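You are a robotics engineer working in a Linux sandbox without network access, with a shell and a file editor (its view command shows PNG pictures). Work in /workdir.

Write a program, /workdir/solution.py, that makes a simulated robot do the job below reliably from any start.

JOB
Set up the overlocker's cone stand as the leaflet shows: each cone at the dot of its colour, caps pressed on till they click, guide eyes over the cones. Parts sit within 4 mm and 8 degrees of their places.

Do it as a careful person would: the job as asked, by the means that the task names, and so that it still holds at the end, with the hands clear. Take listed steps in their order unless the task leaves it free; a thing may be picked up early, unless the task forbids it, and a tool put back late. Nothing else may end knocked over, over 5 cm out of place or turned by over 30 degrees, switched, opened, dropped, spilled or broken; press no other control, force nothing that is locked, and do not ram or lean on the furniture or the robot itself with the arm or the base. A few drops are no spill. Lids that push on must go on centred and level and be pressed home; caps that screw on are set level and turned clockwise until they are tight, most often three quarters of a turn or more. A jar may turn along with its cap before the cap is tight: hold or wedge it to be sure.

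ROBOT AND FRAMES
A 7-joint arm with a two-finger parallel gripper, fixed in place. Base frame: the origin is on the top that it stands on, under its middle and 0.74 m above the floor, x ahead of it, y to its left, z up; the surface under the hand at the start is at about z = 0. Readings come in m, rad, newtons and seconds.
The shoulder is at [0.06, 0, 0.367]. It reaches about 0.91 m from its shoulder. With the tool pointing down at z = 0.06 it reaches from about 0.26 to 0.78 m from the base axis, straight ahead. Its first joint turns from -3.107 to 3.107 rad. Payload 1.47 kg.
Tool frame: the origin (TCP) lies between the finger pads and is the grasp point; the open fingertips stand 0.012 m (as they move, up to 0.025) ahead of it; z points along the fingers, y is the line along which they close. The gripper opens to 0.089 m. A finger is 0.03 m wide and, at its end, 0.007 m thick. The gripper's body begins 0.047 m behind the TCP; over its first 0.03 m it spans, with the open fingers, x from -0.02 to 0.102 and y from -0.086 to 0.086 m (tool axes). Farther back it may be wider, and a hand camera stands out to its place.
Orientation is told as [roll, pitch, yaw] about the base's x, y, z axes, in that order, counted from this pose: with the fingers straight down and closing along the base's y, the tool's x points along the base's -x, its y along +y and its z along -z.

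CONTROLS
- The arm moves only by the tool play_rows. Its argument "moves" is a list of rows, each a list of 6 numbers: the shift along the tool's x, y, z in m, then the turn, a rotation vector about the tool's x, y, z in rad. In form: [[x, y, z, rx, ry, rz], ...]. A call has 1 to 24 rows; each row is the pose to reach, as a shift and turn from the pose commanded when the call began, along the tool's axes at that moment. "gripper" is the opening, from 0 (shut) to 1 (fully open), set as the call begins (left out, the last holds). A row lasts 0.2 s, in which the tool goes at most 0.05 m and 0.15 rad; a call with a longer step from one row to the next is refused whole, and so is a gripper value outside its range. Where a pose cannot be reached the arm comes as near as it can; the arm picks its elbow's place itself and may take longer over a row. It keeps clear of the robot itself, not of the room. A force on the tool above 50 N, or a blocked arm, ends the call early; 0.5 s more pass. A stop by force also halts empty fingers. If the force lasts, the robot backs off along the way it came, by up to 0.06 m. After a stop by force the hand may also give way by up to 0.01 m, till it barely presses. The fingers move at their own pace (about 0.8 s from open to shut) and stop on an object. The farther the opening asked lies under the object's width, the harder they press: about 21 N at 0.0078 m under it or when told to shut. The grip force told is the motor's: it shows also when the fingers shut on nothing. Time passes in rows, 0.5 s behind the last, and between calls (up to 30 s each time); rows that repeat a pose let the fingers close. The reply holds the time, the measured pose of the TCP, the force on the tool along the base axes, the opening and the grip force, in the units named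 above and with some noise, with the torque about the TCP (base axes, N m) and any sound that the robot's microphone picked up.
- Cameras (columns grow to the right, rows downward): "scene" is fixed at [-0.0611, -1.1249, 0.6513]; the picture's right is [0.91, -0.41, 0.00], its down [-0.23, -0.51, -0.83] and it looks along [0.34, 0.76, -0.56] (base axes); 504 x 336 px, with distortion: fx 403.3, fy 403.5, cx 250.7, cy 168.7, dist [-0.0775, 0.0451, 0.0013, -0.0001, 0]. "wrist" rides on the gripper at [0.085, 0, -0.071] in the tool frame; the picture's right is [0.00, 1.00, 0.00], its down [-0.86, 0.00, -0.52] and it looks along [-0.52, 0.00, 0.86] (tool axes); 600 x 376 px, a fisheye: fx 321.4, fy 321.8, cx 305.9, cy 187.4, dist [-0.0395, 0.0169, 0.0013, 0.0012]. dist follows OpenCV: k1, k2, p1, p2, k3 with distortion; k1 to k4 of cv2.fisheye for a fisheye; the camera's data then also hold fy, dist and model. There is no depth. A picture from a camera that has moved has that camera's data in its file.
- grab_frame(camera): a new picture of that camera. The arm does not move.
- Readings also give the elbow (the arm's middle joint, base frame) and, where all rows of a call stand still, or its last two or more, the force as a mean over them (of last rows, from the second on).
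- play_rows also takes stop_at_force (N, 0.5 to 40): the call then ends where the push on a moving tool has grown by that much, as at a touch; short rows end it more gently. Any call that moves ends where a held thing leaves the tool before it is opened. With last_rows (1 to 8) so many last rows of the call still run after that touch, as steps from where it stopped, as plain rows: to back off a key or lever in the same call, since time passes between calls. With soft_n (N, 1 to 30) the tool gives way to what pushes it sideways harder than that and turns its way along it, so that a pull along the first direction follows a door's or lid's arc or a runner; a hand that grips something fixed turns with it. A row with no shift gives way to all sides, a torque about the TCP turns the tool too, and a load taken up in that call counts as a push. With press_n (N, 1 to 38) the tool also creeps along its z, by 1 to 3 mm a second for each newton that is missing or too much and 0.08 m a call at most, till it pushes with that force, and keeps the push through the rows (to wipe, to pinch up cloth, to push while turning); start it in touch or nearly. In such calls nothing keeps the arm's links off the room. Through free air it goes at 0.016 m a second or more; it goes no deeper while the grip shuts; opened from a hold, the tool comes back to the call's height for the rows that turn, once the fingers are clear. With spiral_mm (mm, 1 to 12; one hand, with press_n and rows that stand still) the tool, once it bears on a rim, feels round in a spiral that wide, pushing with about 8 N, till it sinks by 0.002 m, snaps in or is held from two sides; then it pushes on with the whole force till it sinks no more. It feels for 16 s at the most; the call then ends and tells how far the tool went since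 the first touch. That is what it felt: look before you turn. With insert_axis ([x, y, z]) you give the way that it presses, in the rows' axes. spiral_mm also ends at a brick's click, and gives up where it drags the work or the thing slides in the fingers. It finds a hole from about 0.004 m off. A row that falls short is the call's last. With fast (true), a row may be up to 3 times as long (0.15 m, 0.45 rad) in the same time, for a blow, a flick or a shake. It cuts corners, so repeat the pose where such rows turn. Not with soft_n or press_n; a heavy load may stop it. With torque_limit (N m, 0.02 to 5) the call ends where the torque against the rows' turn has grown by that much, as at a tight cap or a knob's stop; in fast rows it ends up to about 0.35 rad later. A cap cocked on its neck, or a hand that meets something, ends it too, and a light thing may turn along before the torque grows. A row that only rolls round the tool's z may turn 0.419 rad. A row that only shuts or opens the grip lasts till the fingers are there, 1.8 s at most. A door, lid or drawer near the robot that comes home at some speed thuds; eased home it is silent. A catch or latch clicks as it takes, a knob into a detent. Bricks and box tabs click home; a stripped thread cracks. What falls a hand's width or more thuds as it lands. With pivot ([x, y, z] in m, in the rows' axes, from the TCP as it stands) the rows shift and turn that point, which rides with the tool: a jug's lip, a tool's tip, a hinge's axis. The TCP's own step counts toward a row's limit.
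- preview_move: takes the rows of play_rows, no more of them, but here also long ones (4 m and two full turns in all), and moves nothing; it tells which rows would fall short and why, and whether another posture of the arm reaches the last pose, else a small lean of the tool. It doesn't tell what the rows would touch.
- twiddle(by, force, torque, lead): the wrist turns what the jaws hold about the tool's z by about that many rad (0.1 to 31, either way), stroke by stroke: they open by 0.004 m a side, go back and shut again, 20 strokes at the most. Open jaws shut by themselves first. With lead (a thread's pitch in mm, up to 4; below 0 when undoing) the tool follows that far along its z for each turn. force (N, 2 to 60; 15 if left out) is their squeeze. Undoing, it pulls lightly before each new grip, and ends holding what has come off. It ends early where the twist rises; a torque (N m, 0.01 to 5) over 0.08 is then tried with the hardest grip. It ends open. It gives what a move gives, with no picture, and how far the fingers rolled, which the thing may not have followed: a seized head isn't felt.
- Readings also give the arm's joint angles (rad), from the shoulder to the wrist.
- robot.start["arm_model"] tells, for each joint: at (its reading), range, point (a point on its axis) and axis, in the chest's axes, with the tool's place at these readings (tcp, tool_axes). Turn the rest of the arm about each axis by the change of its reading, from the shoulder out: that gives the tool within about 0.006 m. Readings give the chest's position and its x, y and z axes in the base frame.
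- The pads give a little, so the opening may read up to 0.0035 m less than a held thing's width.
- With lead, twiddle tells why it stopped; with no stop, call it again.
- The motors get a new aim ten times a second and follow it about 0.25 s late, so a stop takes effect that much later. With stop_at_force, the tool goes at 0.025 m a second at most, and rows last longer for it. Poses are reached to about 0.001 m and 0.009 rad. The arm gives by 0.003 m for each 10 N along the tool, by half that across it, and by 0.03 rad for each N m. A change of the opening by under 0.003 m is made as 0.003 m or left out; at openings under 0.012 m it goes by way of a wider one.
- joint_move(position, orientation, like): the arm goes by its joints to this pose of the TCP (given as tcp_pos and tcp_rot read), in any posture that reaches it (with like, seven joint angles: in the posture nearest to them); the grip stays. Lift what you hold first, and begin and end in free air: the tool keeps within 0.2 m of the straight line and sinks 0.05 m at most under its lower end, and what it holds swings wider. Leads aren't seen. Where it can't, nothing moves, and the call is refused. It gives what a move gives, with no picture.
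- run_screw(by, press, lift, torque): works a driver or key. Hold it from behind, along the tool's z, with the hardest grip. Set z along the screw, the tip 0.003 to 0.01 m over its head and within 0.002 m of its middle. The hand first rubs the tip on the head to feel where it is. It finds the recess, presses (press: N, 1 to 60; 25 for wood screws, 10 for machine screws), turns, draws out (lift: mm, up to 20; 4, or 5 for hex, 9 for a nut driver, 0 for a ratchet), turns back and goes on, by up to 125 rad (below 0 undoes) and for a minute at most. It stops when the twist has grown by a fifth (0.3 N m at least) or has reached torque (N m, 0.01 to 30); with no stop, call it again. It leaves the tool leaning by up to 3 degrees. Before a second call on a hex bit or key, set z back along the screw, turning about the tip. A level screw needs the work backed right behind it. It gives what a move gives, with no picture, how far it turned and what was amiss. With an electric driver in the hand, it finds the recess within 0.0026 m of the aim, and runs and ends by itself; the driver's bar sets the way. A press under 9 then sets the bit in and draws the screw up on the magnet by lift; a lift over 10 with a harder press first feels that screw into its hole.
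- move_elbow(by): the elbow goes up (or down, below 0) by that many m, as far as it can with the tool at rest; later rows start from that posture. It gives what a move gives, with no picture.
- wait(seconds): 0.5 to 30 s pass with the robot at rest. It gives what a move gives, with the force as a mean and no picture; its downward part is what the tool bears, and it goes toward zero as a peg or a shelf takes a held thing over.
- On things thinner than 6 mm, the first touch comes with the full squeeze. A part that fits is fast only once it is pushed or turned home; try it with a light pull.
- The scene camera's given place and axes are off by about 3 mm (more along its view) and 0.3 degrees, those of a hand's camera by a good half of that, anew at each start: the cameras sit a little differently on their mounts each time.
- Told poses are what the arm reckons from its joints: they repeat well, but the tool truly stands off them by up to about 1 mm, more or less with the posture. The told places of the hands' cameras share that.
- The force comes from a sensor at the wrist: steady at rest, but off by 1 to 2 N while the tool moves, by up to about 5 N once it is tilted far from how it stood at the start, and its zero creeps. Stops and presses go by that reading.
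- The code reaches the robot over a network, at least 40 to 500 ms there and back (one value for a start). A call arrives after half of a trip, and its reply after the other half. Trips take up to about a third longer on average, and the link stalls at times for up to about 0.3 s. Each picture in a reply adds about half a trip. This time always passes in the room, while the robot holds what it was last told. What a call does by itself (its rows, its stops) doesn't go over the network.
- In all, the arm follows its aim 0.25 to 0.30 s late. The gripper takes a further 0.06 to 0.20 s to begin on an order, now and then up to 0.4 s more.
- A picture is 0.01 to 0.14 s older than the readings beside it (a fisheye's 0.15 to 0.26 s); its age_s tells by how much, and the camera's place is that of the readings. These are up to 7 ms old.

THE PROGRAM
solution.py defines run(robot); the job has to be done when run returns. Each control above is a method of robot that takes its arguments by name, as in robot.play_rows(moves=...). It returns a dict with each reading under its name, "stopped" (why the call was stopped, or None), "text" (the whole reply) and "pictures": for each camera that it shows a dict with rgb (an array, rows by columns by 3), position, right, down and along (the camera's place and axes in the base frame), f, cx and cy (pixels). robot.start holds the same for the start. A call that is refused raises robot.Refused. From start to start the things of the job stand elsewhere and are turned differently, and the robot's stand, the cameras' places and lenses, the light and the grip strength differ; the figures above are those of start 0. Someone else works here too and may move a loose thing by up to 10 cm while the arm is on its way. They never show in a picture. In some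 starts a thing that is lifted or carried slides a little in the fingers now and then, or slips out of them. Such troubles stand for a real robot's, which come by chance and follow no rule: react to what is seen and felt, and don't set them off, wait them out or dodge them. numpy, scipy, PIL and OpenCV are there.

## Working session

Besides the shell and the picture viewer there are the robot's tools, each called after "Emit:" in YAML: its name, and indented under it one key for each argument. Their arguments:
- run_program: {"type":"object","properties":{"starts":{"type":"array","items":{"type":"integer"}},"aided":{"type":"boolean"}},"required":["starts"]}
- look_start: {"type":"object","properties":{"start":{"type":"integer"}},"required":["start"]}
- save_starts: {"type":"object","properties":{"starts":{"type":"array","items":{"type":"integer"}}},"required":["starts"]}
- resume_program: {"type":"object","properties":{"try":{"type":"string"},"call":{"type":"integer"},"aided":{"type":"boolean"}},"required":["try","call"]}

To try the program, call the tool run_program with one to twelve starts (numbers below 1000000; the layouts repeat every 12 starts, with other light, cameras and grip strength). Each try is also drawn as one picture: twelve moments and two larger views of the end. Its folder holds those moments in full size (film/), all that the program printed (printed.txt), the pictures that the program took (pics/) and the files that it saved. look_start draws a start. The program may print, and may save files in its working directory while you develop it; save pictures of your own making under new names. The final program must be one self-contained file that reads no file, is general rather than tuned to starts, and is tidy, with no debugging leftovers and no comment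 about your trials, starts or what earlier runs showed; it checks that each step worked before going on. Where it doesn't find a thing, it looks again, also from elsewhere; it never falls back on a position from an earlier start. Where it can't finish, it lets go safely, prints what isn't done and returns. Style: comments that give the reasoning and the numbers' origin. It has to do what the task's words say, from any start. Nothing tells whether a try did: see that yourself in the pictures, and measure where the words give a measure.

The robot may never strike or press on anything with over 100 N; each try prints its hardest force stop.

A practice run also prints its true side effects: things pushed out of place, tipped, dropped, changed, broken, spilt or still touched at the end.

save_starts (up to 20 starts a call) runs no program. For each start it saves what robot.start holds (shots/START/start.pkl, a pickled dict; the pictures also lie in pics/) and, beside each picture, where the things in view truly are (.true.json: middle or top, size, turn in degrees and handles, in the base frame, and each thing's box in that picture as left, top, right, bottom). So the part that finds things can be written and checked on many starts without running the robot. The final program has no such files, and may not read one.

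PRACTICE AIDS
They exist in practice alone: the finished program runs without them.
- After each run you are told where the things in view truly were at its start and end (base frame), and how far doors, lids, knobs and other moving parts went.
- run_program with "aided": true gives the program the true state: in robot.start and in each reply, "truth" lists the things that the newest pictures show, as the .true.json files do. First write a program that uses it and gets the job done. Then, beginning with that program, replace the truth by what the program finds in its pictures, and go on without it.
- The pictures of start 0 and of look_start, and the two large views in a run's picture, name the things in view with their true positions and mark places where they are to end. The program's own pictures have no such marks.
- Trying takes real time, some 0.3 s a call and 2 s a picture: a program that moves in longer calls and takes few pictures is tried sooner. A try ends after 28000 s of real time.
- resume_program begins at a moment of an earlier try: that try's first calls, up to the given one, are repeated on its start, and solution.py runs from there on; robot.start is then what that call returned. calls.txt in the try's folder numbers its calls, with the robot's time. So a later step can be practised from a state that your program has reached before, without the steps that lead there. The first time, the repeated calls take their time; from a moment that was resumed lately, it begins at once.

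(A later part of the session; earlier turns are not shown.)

```bash
cd /workdir && cat src/10_geometry.py src/20_shapes.py src/30_camera.py
```

```text
import heapq
import itertools

import cv2
import numpy as np
from scipy import ndimage
from scipy.spatial.transform import Rotation

UP = np.array([0.0, 0.0, 1.0])


# ---------------------------------------------------------------- poses (4 x 4 matrices)

def pose(position=(0, 0, 0), rotation=np.eye(3)):
    out = np.eye(4)
    out[:3, :3], out[:3, 3] = rotation, position
    return out


def inverse(a):
    return pose(-a[:3, :3].T @ a[:3, 3], a[:3, :3].T)


def apply(a, points):
    return np.asarray(points, float) @ a[:3, :3].T + a[:3, 3]


def shifted(a, by):
    return pose(a[:3, 3] + by, a[:3, :3])


def turn(x=0.0, y=0.0, z=0.0):
    return Rotation.from_rotvec([x, y, z]).as_matrix()


def rotvec(rotation):
    return Rotation.from_matrix(rotation).as_rotvec()


def gap(a, b):
    """Distance and angle between two poses."""
    return np.linalg.norm(a[:3, 3] - b[:3, 3]), np.linalg.norm(rotvec(a[:3, :3].T @ b[:3, :3]))


def wrap(angle, period=2 * np.pi):
    return (angle + period / 2) % period - period / 2


def heading(vector):
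    return np.arctan2(vector[1], vector[0])


def unit(vector):
    return vector / (np.linalg.norm(vector, axis=-1, keepdims=True) + 1e-12)


def lean_of(a):
    """Angle between the z axis of a pose and the vertical."""
    return np.arccos(np.clip(a[2, 2], -1, 1))


# ---------------------------------------------------------------- solids

def circle(centre, radius, spacing):
    """Points and tangents along a level circle."""
    count = int(np.clip(2 * np.pi * radius / spacing, 10, 72))
    angle = (np.arange(count) + 0.5) * 2 * np.pi / count
    out = np.c_[np.cos(angle), np.sin(angle), 0 * angle]
    return np.asarray(centre) + radius * out, np.cross(UP, out)


def line(a, b, spacing):
    """Points and tangents along a straight edge, short of its ends, where edges blur together."""
    a, b = np.asarray(a, float), np.asarray(b, float)
    count = int(np.clip(np.linalg.norm(b - a) / spacing, 2, 50))
    share = (np.arange(count) + 1.0) / (count + 1)
    return a + share[:, None] * (b - a), np.tile(unit(b - a), (count, 1))


class Round:
    """A cylinder or cut cone along z. `rims` says which of its two rims show as clean edges."""

    def __init__(self, z0, z1, r0, r1=None, at=(0.0, 0.0), rims=(True, True)):
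        self.z0, self.z1, self.r0, self.r1 = z0, z1, r0, r0 if r1 is None else r1
        self.at, self.rims = np.array([at[0], at[1], 0.0]), rims
        self.slope = (self.r1 - self.r0) / (z1 - z0)

    def edges(self, eye, spacing):
        ends = ((self.z0, self.r0), (self.z1, self.r1))
        found = [circle(self.at + z * UP, r, spacing) for (z, r), shows in zip(ends, self.rims) if shows]
        eye = eye - self.at
        cosine = (self.r0 + self.slope * (eye[2] - self.z0)) / (np.hypot(eye[0], eye[1]) + 1e-9)
        if abs(cosine) < 1 and self.z1 - self.z0 > 2 * spacing:
            for angle in heading(eye) + np.array([-1, 1]) * np.arccos(cosine):
                out = np.array([np.cos(angle), np.sin(angle), 0])
                found.append(line(*(self.at + z * UP + r * out for z, r in ends), spacing))
        return found

    def blocks(self, start, way, grow):
        """Which of the segments start + t * way, 0 < t < 1, pass through the solid."""
        start = start - self.at
        rise = np.where(np.abs(way[:, 2]) < 1e-9, 1e-9, way[:, 2])
        ends = (np.array([[self.z0 - grow], [self.z1 + grow]]) - start[:, 2]) / rise
        first, last = np.maximum(ends.min(0), 0), np.minimum(ends.max(0), 1)
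        radius, widening = self.r0 + grow + self.slope * (start[:, 2] - self.z0), self.slope * way[:, 2]
        a = (way[:, :2] ** 2).sum(1) - widening ** 2
        b = (start[:, :2] * way[:, :2]).sum(1) - radius * widening
        c = (start[:, :2] ** 2).sum(1) - radius ** 2
        t = np.array([first, last, np.clip(-b / np.where(np.abs(a) < 1e-12, 1e-12, a), first, last)])
        return (first < last) & ((a * t * t + 2 * b * t + c).min(0) < 0)

    def distance(self, points):
        points = points - self.at
        z = points[..., 2]
        radius = self.r0 + self.slope * (np.clip(z, self.z0, self.z1) - self.z0)
        side, end = np.hypot(points[..., 0], points[..., 1]) - radius, np.maximum(self.z0 - z, z - self.z1)
        return np.hypot(np.maximum(side, 0), np.maximum(end, 0)) + np.minimum(np.maximum(side, end), 0)

    def skin(self, spacing):
        count = max(2, int((self.z1 - self.z0) / spacing) + 1)
        rings = zip(np.linspace(self.z0, self.z1, count), np.linspace(self.r0, self.r1, count))
        return np.vstack([circle(self.at + z * UP, r, spacing)[0] for z, r in rings])


class Box:
    """A box between two corners. `foot` says whether its four lower edges show cleanly."""

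    def __init__(self, low, high, foot=True):
        self.low, self.high, self.foot = np.minimum(low, high), np.maximum(low, high), foot

    def edges(self, eye, spacing):
        found = []
        for axis, a, b in itertools.product(range(3), (self.low, self.high), (self.low, self.high)):
            ends = np.array([self.low, self.high])
            ends[:, (axis + 1) % 3], ends[:, (axis + 2) % 3] = a[(axis + 1) % 3], b[(axis + 2) % 3]
            if self.foot or ends[1, 2] > self.low[2]:
                found.append(line(*ends, spacing))
        return found

    def blocks(self, start, way, grow):
        way = np.where(np.abs(way) < 1e-9, 1e-9, way)
        ends = np.array([(self.low - grow - start) / way, (self.high + grow - start) / way])
        return np.maximum(ends.min(0).max(1), 0) < np.minimum(ends.max(0).min(1), 1)

    def distance(self, points):
        out = np.maximum(self.low - points, points - self.high)
        return np.linalg.norm(np.maximum(out, 0), axis=-1) + np.minimum(out.max(-1), 0)

    def skin(self, spacing):
        axes = [np.linspace(a, b, max(2, int(np.ceil((b - a) / spacing)) + 1)) for a, b in zip(self.low, self.high)]
        points = np.stack(np.meshgrid(*axes), -1).reshape(-1, 3)
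        return points[self.distance(points) > -1e-9]


class Shape:
    """Solids, and flat marks on them: (centre, radius or half side, is it round)."""

    def __init__(self, solids, marks=(), unseen=()):
        self.solids, self.marks, self.unseen = list(solids), list(marks), list(unseen)
        self.skin = np.vstack([solid.skin(0.008) for solid in self.solids + self.unseen])
        self.centre = (self.skin.min(0) + self.skin.max(0)) / 2
        self.radius = np.linalg.norm(self.skin - self.centre, axis=1).max()

    def edges(self, eye, spacing):
        """Points and tangents of the edges that the shape does not itself hide from the eye."""
        found = [edge for solid in self.solids for edge in solid.edges(eye, spacing)]
        for centre, size, is_round in self.marks:
            if is_round:
                found.append(circle(centre, size, spacing / 2))
            else:
                corners = np.asarray(centre) + size * np.array([[1, 1, 0], [-1, 1, 0], [-1, -1, 0], [1, -1, 0]])
                found += [line(corners[i - 1], corners[i], spacing / 2) for i in range(4)]
        points, tangents = (np.vstack(column) for column in zip(*found))
        # The sight line starts 1 mm off the edge and the solids are shrunk a hair, so no edge hides itself.
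        start = points + 0.001 * unit(eye - points)
        shown = ~np.any([solid.blocks(start, eye - start, -0.00005) for solid in self.solids], 0)
        return points[shown], tangents[shown]

    def blocks(self, start, way, grow):
        return np.any([solid.blocks(start, way, grow) for solid in self.solids + self.unseen], 0)

    def distance(self, points):
        return np.min([solid.distance(points) for solid in self.solids + self.unseen], 0)


def hidden(points, eye, blockers, grow):
    """Which points are hidden from the eye by any of the (shape, pose) pairs, grown by a margin."""
    out = np.zeros(len(points), bool)
    way = eye - points
    for shape, where in blockers:
        to_centre = apply(where, shape.centre) - points
        along = np.clip((to_centre * way).sum(1) / (way * way).sum(1), 0, 1)
        near = np.linalg.norm(to_centre - along[:, None] * way, axis=1) < shape.radius + grow
        if near.any():
            out[near] |= shape.blocks(apply(inverse(where), points[near]), way[near] @ where[:3, :3], grow)
    return out


# ---------------------------------------------------------------- the kit
# Sizes come from fitting these shapes to close pictures of the parts (good to about 0.3 mm). Each part has
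# its origin in the middle of its foot. The stand's origin is on the table under the middle of the pin row,
# with x along the row and y towards the mast's socket.

PIN_X = (-0.108, -0.036, 0.036, 0.108)
PLATE_TOP, PIN_SHOULDER, PIN_TOP = 0.0142, 0.0991, 0.1151
DOT_Y, DOT_RADIUS = -0.0365, 0.0072
SOCKET_Y, SOCKET_TOP = 0.042, 0.046
MAST_LENGTH, MAST_REST = 0.2, 0.006

STAND = Shape(
    [Box((-0.1497, -0.048, 0.003), (0.1497, 0.0573, 0.0129), foot=False),
     Box((-0.012, SOCKET_Y - 0.012, PLATE_TOP), (0.012, SOCKET_Y + 0.012, SOCKET_TOP))]
    + [solid for x in PIN_X for solid in (
        Round(PLATE_TOP, PIN_SHOULDER, 0.0037, at=(x, 0)),
        Round(PIN_SHOULDER, PIN_TOP - 0.001, 0.00257, at=(x, 0), rims=(False, False)),
        Round(PIN_TOP - 0.001, PIN_TOP, 0.00257, 0.0016, at=(x, 0), rims=(False, True)))],
    [((0, SOCKET_Y, SOCKET_TOP), 0.0051, False)] + [((x, DOT_Y, PLATE_TOP), DOT_RADIUS, True) for x in PIN_X])

SHAPES = {
    "pad": Shape([Round(0, 0.0074, 0.0243)], [((0, 0, 0.0074), 0.0041, True)]),
    "holder": Shape([Round(0, 0.0238, 0.0162, 0.0109), Round(0.0238, 0.0378, 0.0077)],
                    [((0, 0, 0.0378), 0.0041, True)]),
    "cone": Shape([Round(0, 0.0036, 0.0251, rims=(False, True)), Round(0.0036, 0.0647, 0.0227, 0.0204),
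                   Round(0.0647, 0.0756, 0.0085)], [((0, 0, 0.0756), 0.0044, True)]),
    "cap": Shape([Round(0, 0.0022, 0.0149, rims=(False, True)), Round(0.0022, 0.0194, 0.0076)]),
    "mast": Shape([Box((-0.0048, -0.0048, 0), (0.0048, 0.0048, MAST_LENGTH))]),
    # The wire eyes reach 42 mm towards -y, like the pins from the socket; their rings are too thin to fit.
    "bar": Shape([Box((-0.1216, -0.0099, 0), (0.1216, 0.0099, 0.0177), foot=False)]
                 + [Box((x - 0.001, -0.035, 0.013), (x + 0.001, -0.0099, 0.0145), foot=False) for x in PIN_X],
                 unseen=[Round(0.013, 0.015, 0.007, at=(x, -SOCKET_Y)) for x in PIN_X]),
    "block": Shape([Box((-0.03, -0.03, 0), (0.03, 0.03, 0.03), foot=False)]),
}
# The leaflet is an A3 card that leans back by 30 degrees; its origin is the middle of its lower edge. Its
# place is found to about 8 mm, so the hand keeps clear of a slab that much larger.
LEAFLET_LEAN = 0.52
LEAFLET = Shape([Box((-0.21, 0, 0), (0.21, 0.001, 0.297))], unseen=[Box((-0.218, -0.006, 0), (0.218, 0.04, 0.305))])

# ---------------------------------------------------------------- the robot's own shape

AXIS = np.array([0.06, 0.0, 0.0])
# The black board that the arm stands on, its pedestal, the arm's column and the pole behind it.
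MOUNT = Shape([Box((-0.137, -0.130, 0.066), (0.135, 0.177, 0.108)), Round(0, 0.066, 0.118),
               Round(0.108, 0.122, 0.064, at=AXIS), Round(0.122, 0.42, 0.05, at=AXIS),
               Round(0.108, 1.2, 0.04, at=(-0.1, 0.14))])
FULL_OPENING = 0.0889
CAMERA_AT, CAMERA_LOOKS = np.array([0.085, 0, -0.071]), unit(np.array([-0.516, 0, 0.856]))


def fingertip(opening):
    """How far the fingertips stand ahead of the TCP: they swing on 55 mm links, upright at a 17.8 mm gap."""
    return np.sqrt(0.055 ** 2 - (opening / 2 - 0.0089) ** 2) - 0.03


def fingers(opening):
    """Both fingers with their links, in the tool frame."""
    half, tip = opening / 2, fingertip(opening)
    spans = ((0.016, half, half + 0.007, tip - 0.039, tip),
             (0.012, half, half + 0.011, tip - 0.039, tip - 0.014),
             (0.016, half + 0.003, half + 0.020, tip - 0.055, tip - 0.037),
             (0.016, min(0.014, half), half + 0.012, -0.08, tip - 0.05),
             (0.009, half + 0.003, half + 0.034, tip - 0.068, tip - 0.047),
             (0.007, 0.03, half + 0.042, -0.098, tip - 0.062))
    return Shape([Box((-x, side * y0, z0), (x, side * y1, z1)) for x, y0, y1, z0, z1 in spans for side in (-1, 1)])


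# Palm, housing, wrist, the box on the hand's back, and the camera with its strut (tool frame).
HAND = Shape([Box((-0.021, -0.04, -0.08), (0.021, 0.04, -0.047)), Box((-0.03, -0.048, -0.11), (0.03, 0.048, -0.075)),
              Box((-0.037, -0.048, -0.15), (0.037, 0.048, -0.1)), Round(-0.25, -0.15, 0.042),
              Box((-0.057, -0.02, -0.128), (-0.03, 0.02, -0.082)),
              Box((0.073, -0.013, -0.1), (0.106, 0.013, -0.064)),
              Box((0.03, -0.006, -0.14), (0.06, 0.006, -0.108)), Box((0.055, -0.006, -0.12), (0.085, 0.006, -0.088))])


# ---------------------------------------------------------------- pictures

class View:
    """One picture with its camera, and the (shape, pose) pairs of the hand that stand in it."""

    def __init__(self, picture, hand=()):
        left, _, right = np.linalg.svd(np.array([picture["right"], picture["down"], picture["along"]], float).T)
        self.told = pose(picture["position"], left @ right)
        self.pose = self.told
        self.focal = np.array([picture["f"], picture.get("fy", picture["f"])], float)
        self.middle = np.array([picture["cx"], picture["cy"]], float)
        self.dist = np.array(picture.get("dist", np.zeros(5)), float)
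        self.fisheye = picture.get("model") == "fisheye"
        self.rgb = np.asarray(picture["rgb"], np.float32)
        self.smooth = cv2.GaussianBlur(self.rgb, (0, 0), 0.6)
        # Brightness, red against green and blue against green, as logarithms: the difference between two
        # neighbouring places then depends neither on the light nor on the camera's colour cast.
        self.tones = np.log(self.smooth + 6) @ np.float32([[1 / 3, 1, 0], [1 / 3, -1, -1], [1 / 3, 0, 1]])
        self.size = np.array(self.rgb.shape[1::-1])
        self.hand = list(hand)
        # Grain: the median size of what a light blur takes away; edges are too few to count in it.
        self.grain = float(np.median(np.abs(self.rgb - cv2.GaussianBlur(self.rgb, (0, 0), 1.2))))

    @property
    def eye(self):
        return self.pose[:3, 3]

    def _bend(self, angle):
        k = self.dist
        return 1 + k[0] * angle ** 2 + k[1] * angle ** 4 + k[2] * angle ** 6 + k[3] * angle ** 8

    def project(self, points):
        x, y, z = np.moveaxis((np.asarray(points, float) - self.eye) @ self.pose[:3, :3], -1, 0)
        if self.fisheye:
            radius = np.hypot(x, y) + 1e-12
            angle = np.minimum(np.arctan2(radius, z), 1.5)
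            flat = np.stack([x, y], -1) * (angle * self._bend(angle) / radius)[..., None]
        else:
            x, y = np.clip([x, y] / np.maximum(z, 1e-6), -2, 2)
            k1, k2, p1, p2, k3 = self.dist
            r2 = x * x + y * y
            gain = 1 + k1 * r2 + k2 * r2 ** 2 + k3 * r2 ** 3
            flat = np.stack([x * gain + 2 * p1 * x * y + p2 * (r2 + 2 * x * x),
                             y * gain + p1 * (r2 + 2 * y * y) + 2 * p2 * x * y], -1)
        return flat * self.focal + self.middle

    def rays(self, pixels):
        flat = (np.asarray(pixels, float) - self.middle) / self.focal
        if self.fisheye:
            bent = np.linalg.norm(flat, axis=-1, keepdims=True) + 1e-12
            angle = bent
            for _ in range(8):
                angle = bent / self._bend(angle)
            local = np.concatenate([flat / bent * np.sin(angle), np.cos(angle)], -1)
        else:
            straight = cv2.undistortPoints(flat.reshape(-1, 1, 2), np.eye(3), self.dist).reshape(flat.shape)
            local = unit(np.concatenate([straight, np.ones_like(flat[..., :1])], -1))
        return local @ self.pose[:3, :3].T

    def on_level(self, pixels, z):
        """Where the pixels' rays meet the level plane at height z."""
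        rays = self.rays(pixels)
        return self.eye + rays * ((z - self.eye[2]) / np.minimum(rays[..., 2], -1e-3))[..., None]

    def within(self, pixels, border=4):
        return np.all((pixels > border) & (pixels < self.size - 1 - border), -1)

    def colours(self, pixels, image=None):
        pixels = np.asarray(pixels, np.float32)
        flat = pixels.reshape(-1, pixels.shape[-2], 2)
        out = cv2.remap(self.smooth if image is None else image, flat, None, cv2.INTER_LINEAR,
                        borderMode=cv2.BORDER_REPLICATE)
        return out.reshape(*pixels.shape[:-1], -1)

    def tone(self, points):
        return self.colours(self.project(points), self.tones)

    def shows(self, points, blockers=(), grow=0.001):
        """Which points lie in the picture with nothing known in front of them."""
        shown = self.within(self.project(points))
        # The camera sits up to 2.5 mm off its told place on the hand, so the fingers get that margin.
        shown[shown] = ~(hidden(points[shown], self.eye, self.hand, 0.0025)
                         | hidden(points[shown], self.eye, blockers, grow))
        return shown


# ---------------------------------------------------------------- fitting a shape to the edges in pictures

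class Outline:
    """The visible edge points of a shape at a pose in one view, with their normals in the picture."""

    def __init__(self, view, shape, where, blockers):
        pixel = np.linalg.norm(apply(where, shape.centre) - view.eye) / view.focal[0]
        points, tangents = shape.edges(apply(inverse(where), view.eye), 3 * pixel)
        self.all = len(points)
        shown = view.shows(apply(where, points), blockers)
        self.view, self.local = view, points[shown]
        self.points = apply(where, self.local)
        self.pixels = view.project(self.points)
        self.along = unit(view.project(self.points + 1e-4 * tangents[shown] @ where[:3, :3].T) - self.pixels)
        self.normals = self.along[:, ::-1] * [1, -1]

    def contrast(self, offsets):
        """Colour change per pixel across each edge point, at these offsets along its normal."""
        at = self.pixels[:, None] + offsets[:, None] * self.normals[:, None]
        step, side = 0.6 * self.normals[:, None], self.along[:, None]
        change = sum(self.view.colours(at + step + k * side) - self.view.colours(at - step + k * side)
                     for k in (-1, 0, 1))
        return np.sqrt((change ** 2).mean(-1)) / 3.6

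    def trust(self, contrast):
        """0 for what grain or soft shading gives, near 1 for a plain edge."""
        floor = 1.0 + 0.6 * self.view.grain
        return np.clip((contrast - floor) / (contrast + 2 * floor), 0, 1)

    def nearest_edges(self, reach):
        """For each point the offset to the likeliest edge within reach, and the trust in it."""
        offsets = np.arange(-reach - 0.5, reach + 0.51, 0.5)
        contrast = self.contrast(offsets)
        before, here, after = contrast[:, :-2], contrast[:, 1:-1], contrast[:, 2:]
        merit = self.trust(here) * ((here >= before) & (here > after)) * np.exp(-(offsets[1:-1] / reach) ** 2)
        rows, best = np.arange(len(merit)), merit.argmax(1)
        before, here, after = before[rows, best], here[rows, best], after[rows, best]
        fine = np.clip(0.5 * (before - after) / np.minimum(before - 2 * here + after, -1e-6), -0.5, 0.5)
        return offsets[best + 1] + 0.5 * fine, self.trust(here) * (merit[rows, best] > 0)

    def best_shift(self, moves):
        """Of these small shifts of the whole shape, the one that lays most of the outline on edges."""
        pixels = self.view.project(self.points + moves[:, None])
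        step = 0.8 * self.normals
        change = self.view.colours(pixels + step) - self.view.colours(pixels - step)
        return self.trust(np.sqrt((change ** 2).mean(-1)) / 1.6).sum(1)


class Fit:
    """A fitted pose. `support` is the share of the visible outline that lies on edges, `seen` the share of
    the outline that is visible, `spread` the covariance of shift and turn (base axes)."""

    def __init__(self, where, support=0.0, seen=0.0, spread=np.eye(6)):
        self.pose, self.support, self.seen, self.spread = where, support, seen, spread


def search(views, shape, guess, blockers, moves):
    """The guess, shifted by the one of `moves` that suits the pictures best."""
    outlines = [Outline(view, shape, guess, blockers) for view in views]
    score = sum(outline.best_shift(moves) for outline in outlines if len(outline.points))
    return shifted(guess, moves[np.argmax(score)]) if np.ndim(score) else guess


def grid(reach, step, a=(1, 0, 0), b=(0, 1, 0)):
    ticks = np.arange(-round(reach / step), round(reach / step) + 1) * step
    return np.array([i * np.asarray(a, float) + j * np.asarray(b, float) for i in ticks for j in ticks])


def fit(views, shape, guess, doubt, blockers=(), reaches=(4, 3, 2, 2, 1.5), prior=None, axes=np.eye(3)):
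    """Gauss-Newton fit of the pose to the edges. `doubt` holds the standard deviations of the prior's shift
    and turn along `axes`; a tiny one locks that freedom."""
    prior = guess if prior is None else prior
    frame = np.kron(np.eye(2), axes)
    stiffness = frame @ np.diag(np.asarray(doubt, float) ** -2) @ frame.T
    where, result = guess, Fit(guess)
    for reach in reaches:
        slopes, misses, trusts, total = [], [], [], 0
        for view in views:
            outline = Outline(view, shape, where, blockers)
            total += outline.all
            if len(outline.points) < 4:
                continue
            miss, trust = outline.nearest_edges(reach)
            by_shift = np.stack([((view.project(outline.points + 1e-5 * axis) - outline.pixels)
                                  * outline.normals).sum(1) / 1e-5 for axis in np.eye(3)], 1)
            slopes.append(np.c_[by_shift, np.cross(outline.points - where[:3, 3], by_shift)])
            misses.append(miss)
            trusts.append(trust)
        if not slopes:
            return Fit(where)
        slope, miss, trust = np.vstack(slopes), np.concatenate(misses), np.concatenate(trusts)
        off = np.r_[where[:3, 3] - prior[:3, 3], rotvec(where[:3, :3] @ prior[:3, :3].T)]
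        step = np.zeros(6)
        for _ in range(5):
            # Edges are found to 0.25 px, but neighbours err alike: all points together count as 40 at most.
            weight = trust / (1 + ((miss - slope @ step) / (0.3 * reach)) ** 2) ** 2
            weight *= min(1, 40 / (weight.sum() + 1e-9)) / 0.25 ** 2
            normal = slope.T @ (slope * weight[:, None]) + stiffness
            step = np.linalg.solve(normal, slope.T @ (weight * miss) - stiffness @ off)
        where = pose(where[:3, 3] + step[:3], turn(*step[3:]) @ where[:3, :3])
        support = np.mean((trust > 0.1) & (np.abs(miss - slope @ step) < 1.0))
        result = Fit(where, support, len(miss) / total, np.linalg.inv(normal))
    return result
```

```bash
cd /workdir && cat src/35_spotting.py src/40_kinematics.py src/50_arm.py src/60_bench.py
```

```text
# ---------------------------------------------------------------- spotting things on the table

class Look:
    """How a thing stands out from the table: pairs of points on it and beside it (its own x and y, at the
    height `level`), and the step in tone between them with its tolerance. With no step, any strong colour."""

    def __init__(self, level, inner, outer, step=None, tolerance=None, yaws=(0.0,)):
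        self.level, self.inner, self.outer = level, np.array(inner, float), np.array(outer, float)
        self.step, self.tolerance, self.yaws = step, tolerance, yaws

    @classmethod
    def disc(cls, level, inner, outer, *tone):
        spokes = circle((0, 0, 0), 1, 0.5)[0]
        return cls(level, inner * spokes, outer * spokes, *tone)

    @classmethod
    def slab(cls, level, inner, outer, *tone):
        """From the half sizes of a rectangle on the thing and one around it; tried at every 4 degrees."""
        spots = [(x, side, 0) for x in np.linspace(-1, 1, 6) for side in (-1, 1)]
        ends = [(-1, 0, 0), (1, 0, 0)] * 2
        return cls(level, np.multiply(spots + ends, (*inner, 0)),
                   np.vstack([np.multiply(spots, (inner[0], outer[1], 0)), np.multiply(ends, (*outer, 0))]),
                   *tone, np.radians(np.arange(0, 180, 4)))

    def likeness(self, step):
        if self.step is None:
            return np.clip((np.hypot(step[..., 1], step[..., 2]) - 0.3) / 0.2, 0, 1)
        miss = (step - np.float32(self.step)) / np.float32(self.tolerance)
        return np.exp(-np.einsum("...i,...i", miss, miss))

    def steps(self, view, where, blockers=()):
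        """The steps in tone that the view shows round a thing standing at this pose."""
        inner, outer = (apply(where, points + self.level * UP) for points in (self.inner, self.outer))
        shown = view.shows(inner, blockers) & view.shows(outer, blockers)
        return (view.tone(inner) - view.tone(outer))[shown]

    def spot(self, view, middle, reach, cell=0.003, least=0.3):
        """(score, pose) for each place within reach of the middle that looks like the thing."""
        margin = int(np.linalg.norm(self.outer, axis=1).max() / cell) + 2
        ticks = np.arange(-int(reach / cell) - margin, int(reach / cell) + margin + 1) * cell
        places = np.stack(np.meshgrid(middle[0] + ticks, middle[1] + ticks, self.level, indexing="ij"), -1)[:, :, 0]
        pixels = view.project(places)
        tones = view.colours(pixels, view.tones) * view.within(pixels, 0)[..., None]
        count = len(ticks) - 2 * margin

        def moved(by):
            i, j = margin + np.round(by[:2] / cell).astype(int)
            return tones[i:i + count, j:j + count]

        scores = np.array([np.mean([self.likeness(moved(turn(z=yaw) @ a) - moved(turn(z=yaw) @ b))
                                    for a, b in zip(self.inner, self.outer)], 0) for yaw in self.yaws])
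        score = ndimage.gaussian_filter(scores.max(0), 1)
        peaks = np.argwhere((score > least) & (score == ndimage.maximum_filter(score, 9)))
        return [(score[i, j], pose(places[i + margin, j + margin] * [1, 1, 0], turn(z=self.yaws[scores[:, i, j].argmax()])))
                for i, j in peaks]


# The steps are medians over pictures of the kit in varied light; the tolerances cover their scatter.
LOOKS = {
    "stand": Look.slab(0.013, (0.135, 0.04), (0.168, 0.07), (0.36, 0.03, -0.07), (0.25, 0.08, 0.09)),
    "bar": Look.slab(0.012, (0.108, 0), (0.14, 0.024), (-0.18, -0.055, 0.06), (0.3, 0.05, 0.05)),
    "block": Look.disc(0.028, 0.018, 0.055, (0, 0.18, -0.27), (0.35, 0.1, 0.13)),
    "cone": Look.disc(0.035, 0.017, 0.042),
    "pad": Look.disc(0.007, 0.016, 0.033, (-0.46, 0.03, 0.02), (0.2, 0.08, 0.08)),
    "holder": Look.disc(0.014, 0.007, 0.026, (-1.0, 0.02, 0), (0.45, 0.12, 0.12)),
    "cap": Look.disc(0.006, 0.007, 0.022, (0.36, 0.03, -0.04), (0.25, 0.08, 0.08)),
}


# ---------------------------------------------------------------- the arm's kinematics

class Chain:
    """The arm as the start's arm_model tells it; all methods take stacks of postures or poses."""

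    def __init__(self, start):
        model = start["arm_model"]
        chest = pose(start["chest position"], np.array(start["chest axes"], float).T)
        self.zero, self.limits = np.array(model["at"], float), np.array(model["range"], float)
        self.points, self.axes = apply(chest, model["point"]), unit(np.array(model["axis"], float) @ chest[:3, :3].T)
        self.tool = chest @ pose(model["tcp"], Rotation.from_matrix(np.array(model["tool_axes"]).T).as_matrix())

    def forward(self, joints):
        """Tool poses, and each joint's point and axis."""
        moved = np.tile(np.eye(4), (len(joints), 1, 1))
        points, axes = [], []
        for point, axis, angle in zip(self.points, self.axes, (joints - self.zero).T):
            points.append(moved[:, :3, :3] @ point + moved[:, :3, 3])
            axes.append(moved[:, :3, :3] @ axis)
            cross = np.cross(np.eye(3), axis)
            step = np.tile(np.eye(4), (len(joints), 1, 1))
            step[:, :3, :3] += np.sin(angle)[:, None, None] * cross + (1 - np.cos(angle))[:, None, None] * cross @ cross
            step[:, :3, 3] = point - step[:, :3, :3] @ point
            moved = moved @ step
        return moved @ self.tool, np.stack(points, 1), np.stack(axes, 1)

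    def solve(self, tools, joints, rounds=30, upright=0.3):
        """Damped least squares from these postures. The spare freedom draws joint 3 to zero, which keeps
        the elbow above the line from shoulder to wrist. Gives the postures and whether each got there."""
        joints = np.array(joints, float)
        for count in range(rounds + 1):
            now, points, axes = self.forward(joints)
            # A radian counts as 0.25 m, the length of the hand.
            miss = np.c_[tools[:, :3, 3] - now[:, :3, 3],
                         0.25 * rotvec(tools[:, :3, :3] @ now[:, :3, :3].transpose(0, 2, 1))]
            if count == rounds:
                return joints, np.linalg.norm(miss, axis=1) < 0.001
            slope = np.concatenate([np.cross(axes, now[:, None, :3, 3] - points), 0.25 * axes], 2)
            back = slope @ np.linalg.inv(slope.transpose(0, 2, 1) @ slope + 2e-5 * np.eye(6))
            spare = np.zeros_like(joints)
            spare[:, 2] = -upright * joints[:, 2] * (count < rounds - 3)
            step = spare + (back @ (miss - (spare[:, None] @ slope)[:, 0])[..., None])[..., 0]
            step /= np.maximum(1, np.abs(step).max(1, keepdims=True) / 0.4)
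            joints = np.clip(joints + step, *self.limits.T)

    def plain(self, tools):
        """The elbow-up postures for these tool poses, from a first guess that bends the arm as two links."""
        azimuth, radius, z, side = np.array([polar(tool) for tool in tools]).T[:4]
        back = np.c_[radius, z] - HAND_LENGTH * np.c_[(tools[:, :2, 2] * np.c_[np.cos(azimuth), np.sin(azimuth)]).sum(1),
                                                      tools[:, 2, 2]]
        # Shoulder at 0.367; links of 0.298 and 0.351, bent against their joints' zeros by 0.177 and 0.4 rad.
        out, rise = back[:, 0] - 0.076, back[:, 1] - 0.367
        span = np.clip(np.hypot(out, rise), 0.15, 0.64)
        shoulder = np.arctan2(out, rise) - np.arccos((0.298 ** 2 + span ** 2 - 0.351 ** 2) / (2 * 0.298 * span)) - 0.177
        elbow = np.arccos((span ** 2 - 0.298 ** 2 - 0.351 ** 2) / (2 * 0.298 * 0.351)) + 0.4
        guess = np.c_[azimuth, shoulder, 0 * z, elbow, 0 * z, np.pi - shoulder - elbow, -side]
        return self.solve(tools, np.clip(guess, *self.limits.T))

    def follow(self, tools, joints):
        """The postures along a path as the robot picks them: by the least joint motion from row to row."""
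        found, reached = [], []
        for tool in tools:
            joints, there = self.solve(tool[None], np.reshape(joints, (1, 7)), rounds=4, upright=0)
            found.append(joints[0])
            reached.append(there[0])
        return np.array(found), np.array(reached)

    def slack(self, joints):
        """Distance from the nearest joint limit in rad; the elbow is straight at 0.4, which counts as one."""
        return np.minimum(np.minimum(joints - self.limits[:, 0], self.limits[:, 1] - joints).min(1), joints[:, 3] - 0.45)

    def links(self, joints):
        """Middles of balls of 0.055 m that enclose the forearm and the wrist."""
        points = self.forward(joints)[1]
        share = np.linspace(0, 1, 7)[:, None]
        forearm = points[:, None, 3] * (1 - share) + points[:, None, 4] * share
        return np.concatenate([forearm, (points[:, None, 4] + points[:, None, 6]) / 2], 1)


HAND_LENGTH = 0.247
DOWN = np.diag([-1.0, 1.0, -1.0])


def hand_turn(side, tilt=0.0, roll=0.0):
    """Tool axes with the camera towards the heading `side`; a tilt above 0 leans the hand that way too."""
    return turn(z=side + np.pi) @ DOWN @ turn(y=-tilt) @ turn(x=roll)


def polar(tool):
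    """Azimuth and radius about the arm's first axis, height, the camera's side from outward, tilt and roll."""
    out = tool[:3, 3] - AXIS
    yaw, pitch, roll = Rotation.from_matrix(DOWN @ tool[:3, :3]).as_euler("ZYX")
    return np.array([heading(out), np.hypot(out[0], out[1]), out[2], wrap(np.pi - yaw - heading(out)), -pitch, roll])


def from_polar(azimuth, radius, z, side, tilt=0.0, roll=0.0):
    return pose(AXIS + [radius * np.cos(azimuth), radius * np.sin(azimuth), z], hand_turn(azimuth + side, tilt, roll))


def straight(a, b, step=0.04):
    """Poses from a (left out) to b, at steps that a row may take."""
    length, angle = gap(a, b)
    count = max(1, int(np.ceil(max(length / step, angle / (3 * step)))))
    spin = rotvec(a[:3, :3].T @ b[:3, :3])
    return [pose(a[:3, 3] + share * (b[:3, 3] - a[:3, 3]), a[:3, :3] @ turn(*share * spin))
            for share in np.arange(1, count + 1) / count]


def curved(corners, step=0.04):
    """Poses along legs that are straight in polar terms. They pass round the arm's column, and the camera
    never swings through the inward side, where the last joint has its stop."""
    poses = []
    for a, b in zip(corners, corners[1:]):
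        d = b - a
        length = np.linalg.norm([d[0] * max(a[1], b[1]), d[1], d[2]])
        angle = np.linalg.norm([d[0] + d[3], d[4], d[5]])
        count = int(np.ceil(max(length / step, angle / (3 * step)) - 1e-6))
        poses += [from_polar(*(a + d * (i + 1) / count)) for i in range(count)]
    return poses


def clearance(points, obstacles, enough=0.05):
    """For each stack of points (n, m, 3) its least distance to the (shape, pose) obstacles, up to `enough`."""
    least = np.full(points.shape[:2], enough)
    for shape, where in obstacles:
        corners = apply(where, shape.skin)
        near = np.all((points > corners.min(0) - enough) & (points < corners.max(0) + enough), -1)
        if near.any():
            least[near] = np.minimum(least[near], shape.distance(apply(inverse(where), points[near])))
    return least.min(1)


def carried(tools, points):
    """The points of the tool frame at each of the tool poses."""
    tools = np.asarray(tools)
    return points @ tools[:, :3, :3].transpose(0, 2, 1) + tools[:, None, :3, 3]


# ---------------------------------------------------------------- moving the arm

class Setback(Exception):
    """A step did not work out; the job goes on with another look and another try."""


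class Arm:
    """The robot's calls, with the last readings and the pose last commanded, from which rows count."""

    def __init__(self, robot):
        self.robot, self.chain = robot, Chain(robot.start)
        self.aim = None
        self._read(robot.start, None)

    def _read(self, reply, aim):
        self.reply, self.joints, self.width = reply, np.array(reply["joint angles"]), reply["width"]
        self.force = np.array(reply.get("mean force", reply["contact_force"]))
        self.tool = pose(reply["tcp_pos"], Rotation.from_euler("xyz", reply["tcp_rot"]).as_matrix() @ DOWN)
        # The joints move in steps of 0.1 degrees, which leaves up to 1 mm and 0.009 rad. A wider gap means
        # that the robot has given up the aim or that the reckoning has drifted.
        if aim is None or reply["stopped"] or np.any(np.array(gap(aim, self.tool)) > (0.0013, 0.009)):
            aim = self.tool
        self.aim = aim

    def rows(self, poses):
        local = inverse(self.aim) @ np.asarray(poses)
        return np.c_[local[:, :3, 3], rotvec(local[:, :3, :3])].tolist()

    def play(self, poses, rest=1, **options):
        """Goes through the poses and stays for `rest` more rows. False if the robot stopped on the way."""
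        poses = list(poses) + [poses[-1]] * rest
        while poses:
            # 18 rows of 0.12 rad stay well under half a turn, where rotation vectors would flip.
            some, poses = poses[:18], poses[18:]
            self._read(self.robot.play_rows(moves=self.rows(some), **options), some[-1])
            if self.reply["stopped"]:
                return False
        return True

    def go(self, goal, step=0.04, **options):
        return self.play(straight(self.aim, goal, step), **options)

    def feel(self, goal, force=4.0):
        """Creeps to the goal, and stops at a touch. True if nothing was in the way."""
        return self.go(goal, 0.004, rest=0, stop_at_force=force)

    def grip(self, opening):
        self.play([self.aim], gripper=float(np.clip(opening / FULL_OPENING, 0, 1)))

    def allows(self, poses):
        """The robot's own word on reach and on meeting itself."""
        poses = np.asarray(poses)
        some = poses[np.unique(np.linspace(0, len(poses) - 1, 24).round().astype(int))]
        return "would fall short" not in self.robot.preview_move(moves=self.rows(some))

    def swing_to(self, goal):
        """Goes by the joints to the elbow-up posture of a pose high above the table."""
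        angles = Rotation.from_matrix(goal[:3, :3] @ DOWN).as_euler("xyz")
        like = self.chain.plain(goal[None])[0][0]
        self._read(self.robot.joint_move(position=goal[:3, 3].tolist(), orientation=angles.tolist(),
                                         like=like.tolist()), goal)

    def picture(self, camera):
        return self.robot.grab_frame(camera=camera)["pictures"][camera]


# ---------------------------------------------------------------- what stands where

# Standard deviations of shift and turn: a round thing flat on the table, any other, and a thing left free.
STANDS_ROUND = (0.01, 0.01, 1e-5, 1e-5, 1e-5, 1e-5)
STANDS_FLAT = (0.01, 0.01, 1e-5, 1e-5, 1e-5, 0.1)
FREE = (0.01, 0.01, 0.01, 0.03, 0.03, 0.03)
ROUND = ("pad", "holder", "cone", "cap")
COUNT = {"block": 1, "cone": 4, "bar": 1, "pad": 4, "holder": 4, "cap": 4}
# Turns in degrees to try on a first guess: the block is spotted without its turn, the bar without its side.
YAWS = {"block": range(0, 90, 10), "bar": (-2, 0, 2, 178, 180, 182)}


class Part:
    def __init__(self, kind, where, hue=0.0, merit=1.0):
        self.kind, self.shape, self.pose, self.hue, self.merit = kind, SHAPES[kind], where, hue, merit

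    @property
    def middle(self):
        return apply(self.pose, self.shape.centre)


def hue_of(look, views, where, blockers):
    steps = np.vstack([look.steps(view, where, blockers) for view in views])
    return heading(np.median(steps, 0)[1:]) if len(steps) else np.nan


class Bench:
    """The stand, the leaflet and the parts, as far as the pictures have shown them."""

    def __init__(self):
        self.stand = self.leaflet = None
        self.hues, self.loose, self.mounted = [], [], []
        self.mount, self.sightings = np.eye(4), []

    def things(self, without=None):
        """(shape, pose) of all that is known to be there."""
        fixed = [(MOUNT, np.eye(4)), (STAND, self.stand), (LEAFLET, self.leaflet)]
        return ([thing for thing in fixed if thing[1] is not None]
                + [(part.shape, part.pose) for part in self.loose + self.mounted if part is not without])

    def all(self, kind):
        return [part for part in self.loose if part.kind == kind]

    def find_stand(self, views):
        """The plate shows as a pale slab; its pins, dots and socket tell which way round it stands."""
        found = sorted((hit for view in views for hit in LOOKS["stand"].spot(view, (0.3, 0), 0.8, 0.007, 0.4)),
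                       key=lambda hit: -hit[0])
        fits = []
        for (_, where), flip in itertools.product(found[:3], (0, np.pi)):
            guess = where @ pose(rotation=turn(z=flip)) @ pose((0, -STAND.centre[1], 0))
            for view in views:
                fits.append(fit([view], STAND, search([view], STAND, guess, [], grid(0.014, 0.002)), STANDS_FLAT))
        best = max(fits, key=lambda one: one.support * one.seen, default=Fit(None))
        if best.support > 0.7:
            self.stand = best.pose

    def sight_stand(self, view, blockers=()):
        """Fits the stand in one picture of the hand's camera, and keeps a good fit for the calibration."""
        guess = self.stand if len(self.sightings) > 3 else search([view], STAND, self.stand, blockers, grid(0.012, 0.0015))
        found = fit([view], STAND, guess, FREE, blockers, reaches=(6, 4, 3, 2, 2, 1.5))
        if found.support > 0.75 and found.seen > 0.3:
            self.sightings.append((view.told, view.told @ inverse(view.pose) @ found.pose, found.spread))
            self._calibrate()
        return found

    def _calibrate(self):
        """Least squares for the camera's true seat on the hand and the stand's place, from all sightings. The
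        seat is told to about 2 mm and 0.004 rad; the arm's own reckoning errs by 0.5 mm and 0.001 rad."""
        doubts = np.r_[[0.002] * 3, [0.004] * 3, 0.02, 0.02, 0.0003, 0.0005, 0.0005, 0.05]
        normal, right = np.diag(doubts ** -2), np.zeros(12)
        for told, seen, spread in self.sightings:
            axes = told[:3, :3]
            lever = np.cross(axes.T, seen[:3, 3] - told[:3, 3]).T
            slope = np.c_[-np.block([[axes, lever], [0 * axes, axes]]), np.eye(6)]
            miss = np.r_[seen[:3, 3] - self.stand[:3, 3], rotvec(seen[:3, :3] @ self.stand[:3, :3].T)]
            weight = np.linalg.inv(spread + np.diag(np.repeat([0.0005, 0.001], 3) ** 2))
            normal, right = normal + slope.T @ weight @ slope, right + slope.T @ weight @ miss
        step = np.linalg.solve(normal, right)
        self.mount = pose(step[:3], turn(*step[3:6]))
        self.stand = pose(self.stand[:3, 3] + step[6:9] * [1, 1, 0], turn(z=step[11]) @ self.stand[:3, :3])

    def read_stand(self, views):
        """Reads the dots' hues and finds the leaflet, which stands somewhere behind the stand."""
        dot = Look.disc(PLATE_TOP, 0.003, 0.011)
        self.hues = [hue_of(dot, views, self.stand @ pose((x, DOT_Y, 0)), []) for x in PIN_X]
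        fits = []
        for yaw in np.linspace(-0.24, 0.24, 13):
            guess = self.stand @ pose((0, 0.19, 0.005), turn(z=yaw) @ turn(x=-LEAFLET_LEAN))
            guess = search(views, LEAFLET, guess, [], grid(0.12, 0.004, self.stand[:3, 0], 0.7 * self.stand[:3, 1]))
            fits.append(fit(views, LEAFLET, guess, (0.02, 0.02, 0.003, 0.02, 1e-5, 0.1), axes=self.stand[:3, :3]))
        self.leaflet = max(fits, key=lambda one: one.support).pose

    def confirm(self, kind, guess, views, without=None, reach=0.006, yaws=(0,)):
        """The part that stands upright within reach of the guess, if outline and colours both bear it out."""
        shape, look, blockers = SHAPES[kind], LOOKS[kind], self.things(without)
        views = [view for view in views if self.covers(view, kind, guess, without)]
        if not views:
            return None
        moves = grid(reach, reach / 10, guess[:3, 0] * (2 if kind == "bar" else 1), guess[:3, 1])
        guesses = [search(views, shape, guess @ pose(rotation=turn(z=yaw)), blockers, moves) for yaw in np.radians(yaws)]
        found = max((fit(views, shape, guess, STANDS_ROUND if kind in ROUND else STANDS_FLAT, blockers)
                     for guess in guesses), key=lambda one: one.support)
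        steps = [look.steps(view, found.pose, blockers) for view in views]
        likeness = max((look.likeness(step).mean() for step in steps if len(step) >= 4), default=0)
        note("   confirm", kind, found.pose[:2, 3], "moved %.1f" % (1e3 * gap(found.pose, guess)[0]), len(views), "support %.2f like %.2f" % (found.support, likeness))
        if found.support > 0.55 and likeness > 0.2 and found.support + likeness > 1.1:
            return Part(kind, found.pose, hue_of(look, views, found.pose, blockers), found.support + likeness)

    def covers(self, view, kind, where, without=None):
        """Whether the view would show such a part there: near enough, and at least a third of it."""
        return (np.linalg.norm(view.eye - where[:3, 3]) < 0.65
                and len(LOOKS[kind].steps(view, where, self.things(without))) >= 4)

    def missing(self, kind):
        return COUNT[kind] - sum(part.kind == kind for part in self.loose + self.mounted)

    def find_parts(self, kind, views, middle, reach):
        """Adds the best new finds of this kind, as many as are missing."""
        cell = 0.005 if kind == "bar" else 0.003
        hits = sorted((hit for view in views for hit in LOOKS[kind].spot(view, middle, reach, cell)), key=lambda hit: -hit[0])
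        tried, found = [], []
        for _, guess in hits:
            centre = guess[:3, 3] + SHAPES[kind].centre[2] * UP
            if (len(tried) < 3 * COUNT[kind] + 1 and all(np.linalg.norm(centre - other) > 0.015 for other in tried)
                    and clearance(centre[None, None], self.things())[0] > 0.006):
                tried.append(centre)
                found.append(self.confirm(kind, guess, views, reach=0.016, yaws=YAWS.get(kind, (0,))))
        for part in sorted(filter(None, found), key=lambda part: -part.merit):
            if self.missing(kind) and clearance(part.middle[None, None], self.things())[0] > 0:
                self.loose.append(part)
                if kind == "block":
                    self.loose.append(Part("mast", shifted(part.pose, MAST_REST * UP)))

    def update(self, views, middle, reach):
        """Checks the loose parts that these views cover, and looks for all that are missing."""
        for part in list(self.loose):
            if part.kind in LOOKS and any(self.covers(view, part.kind, part.pose, part) for view in views):
                self.loose.remove(part)
                self.loose += filter(None, [self.confirm(part.kind, part.pose, views)])
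        for kind in COUNT:
            if self.missing(kind):
                self.find_parts(kind, views, middle, reach)
```

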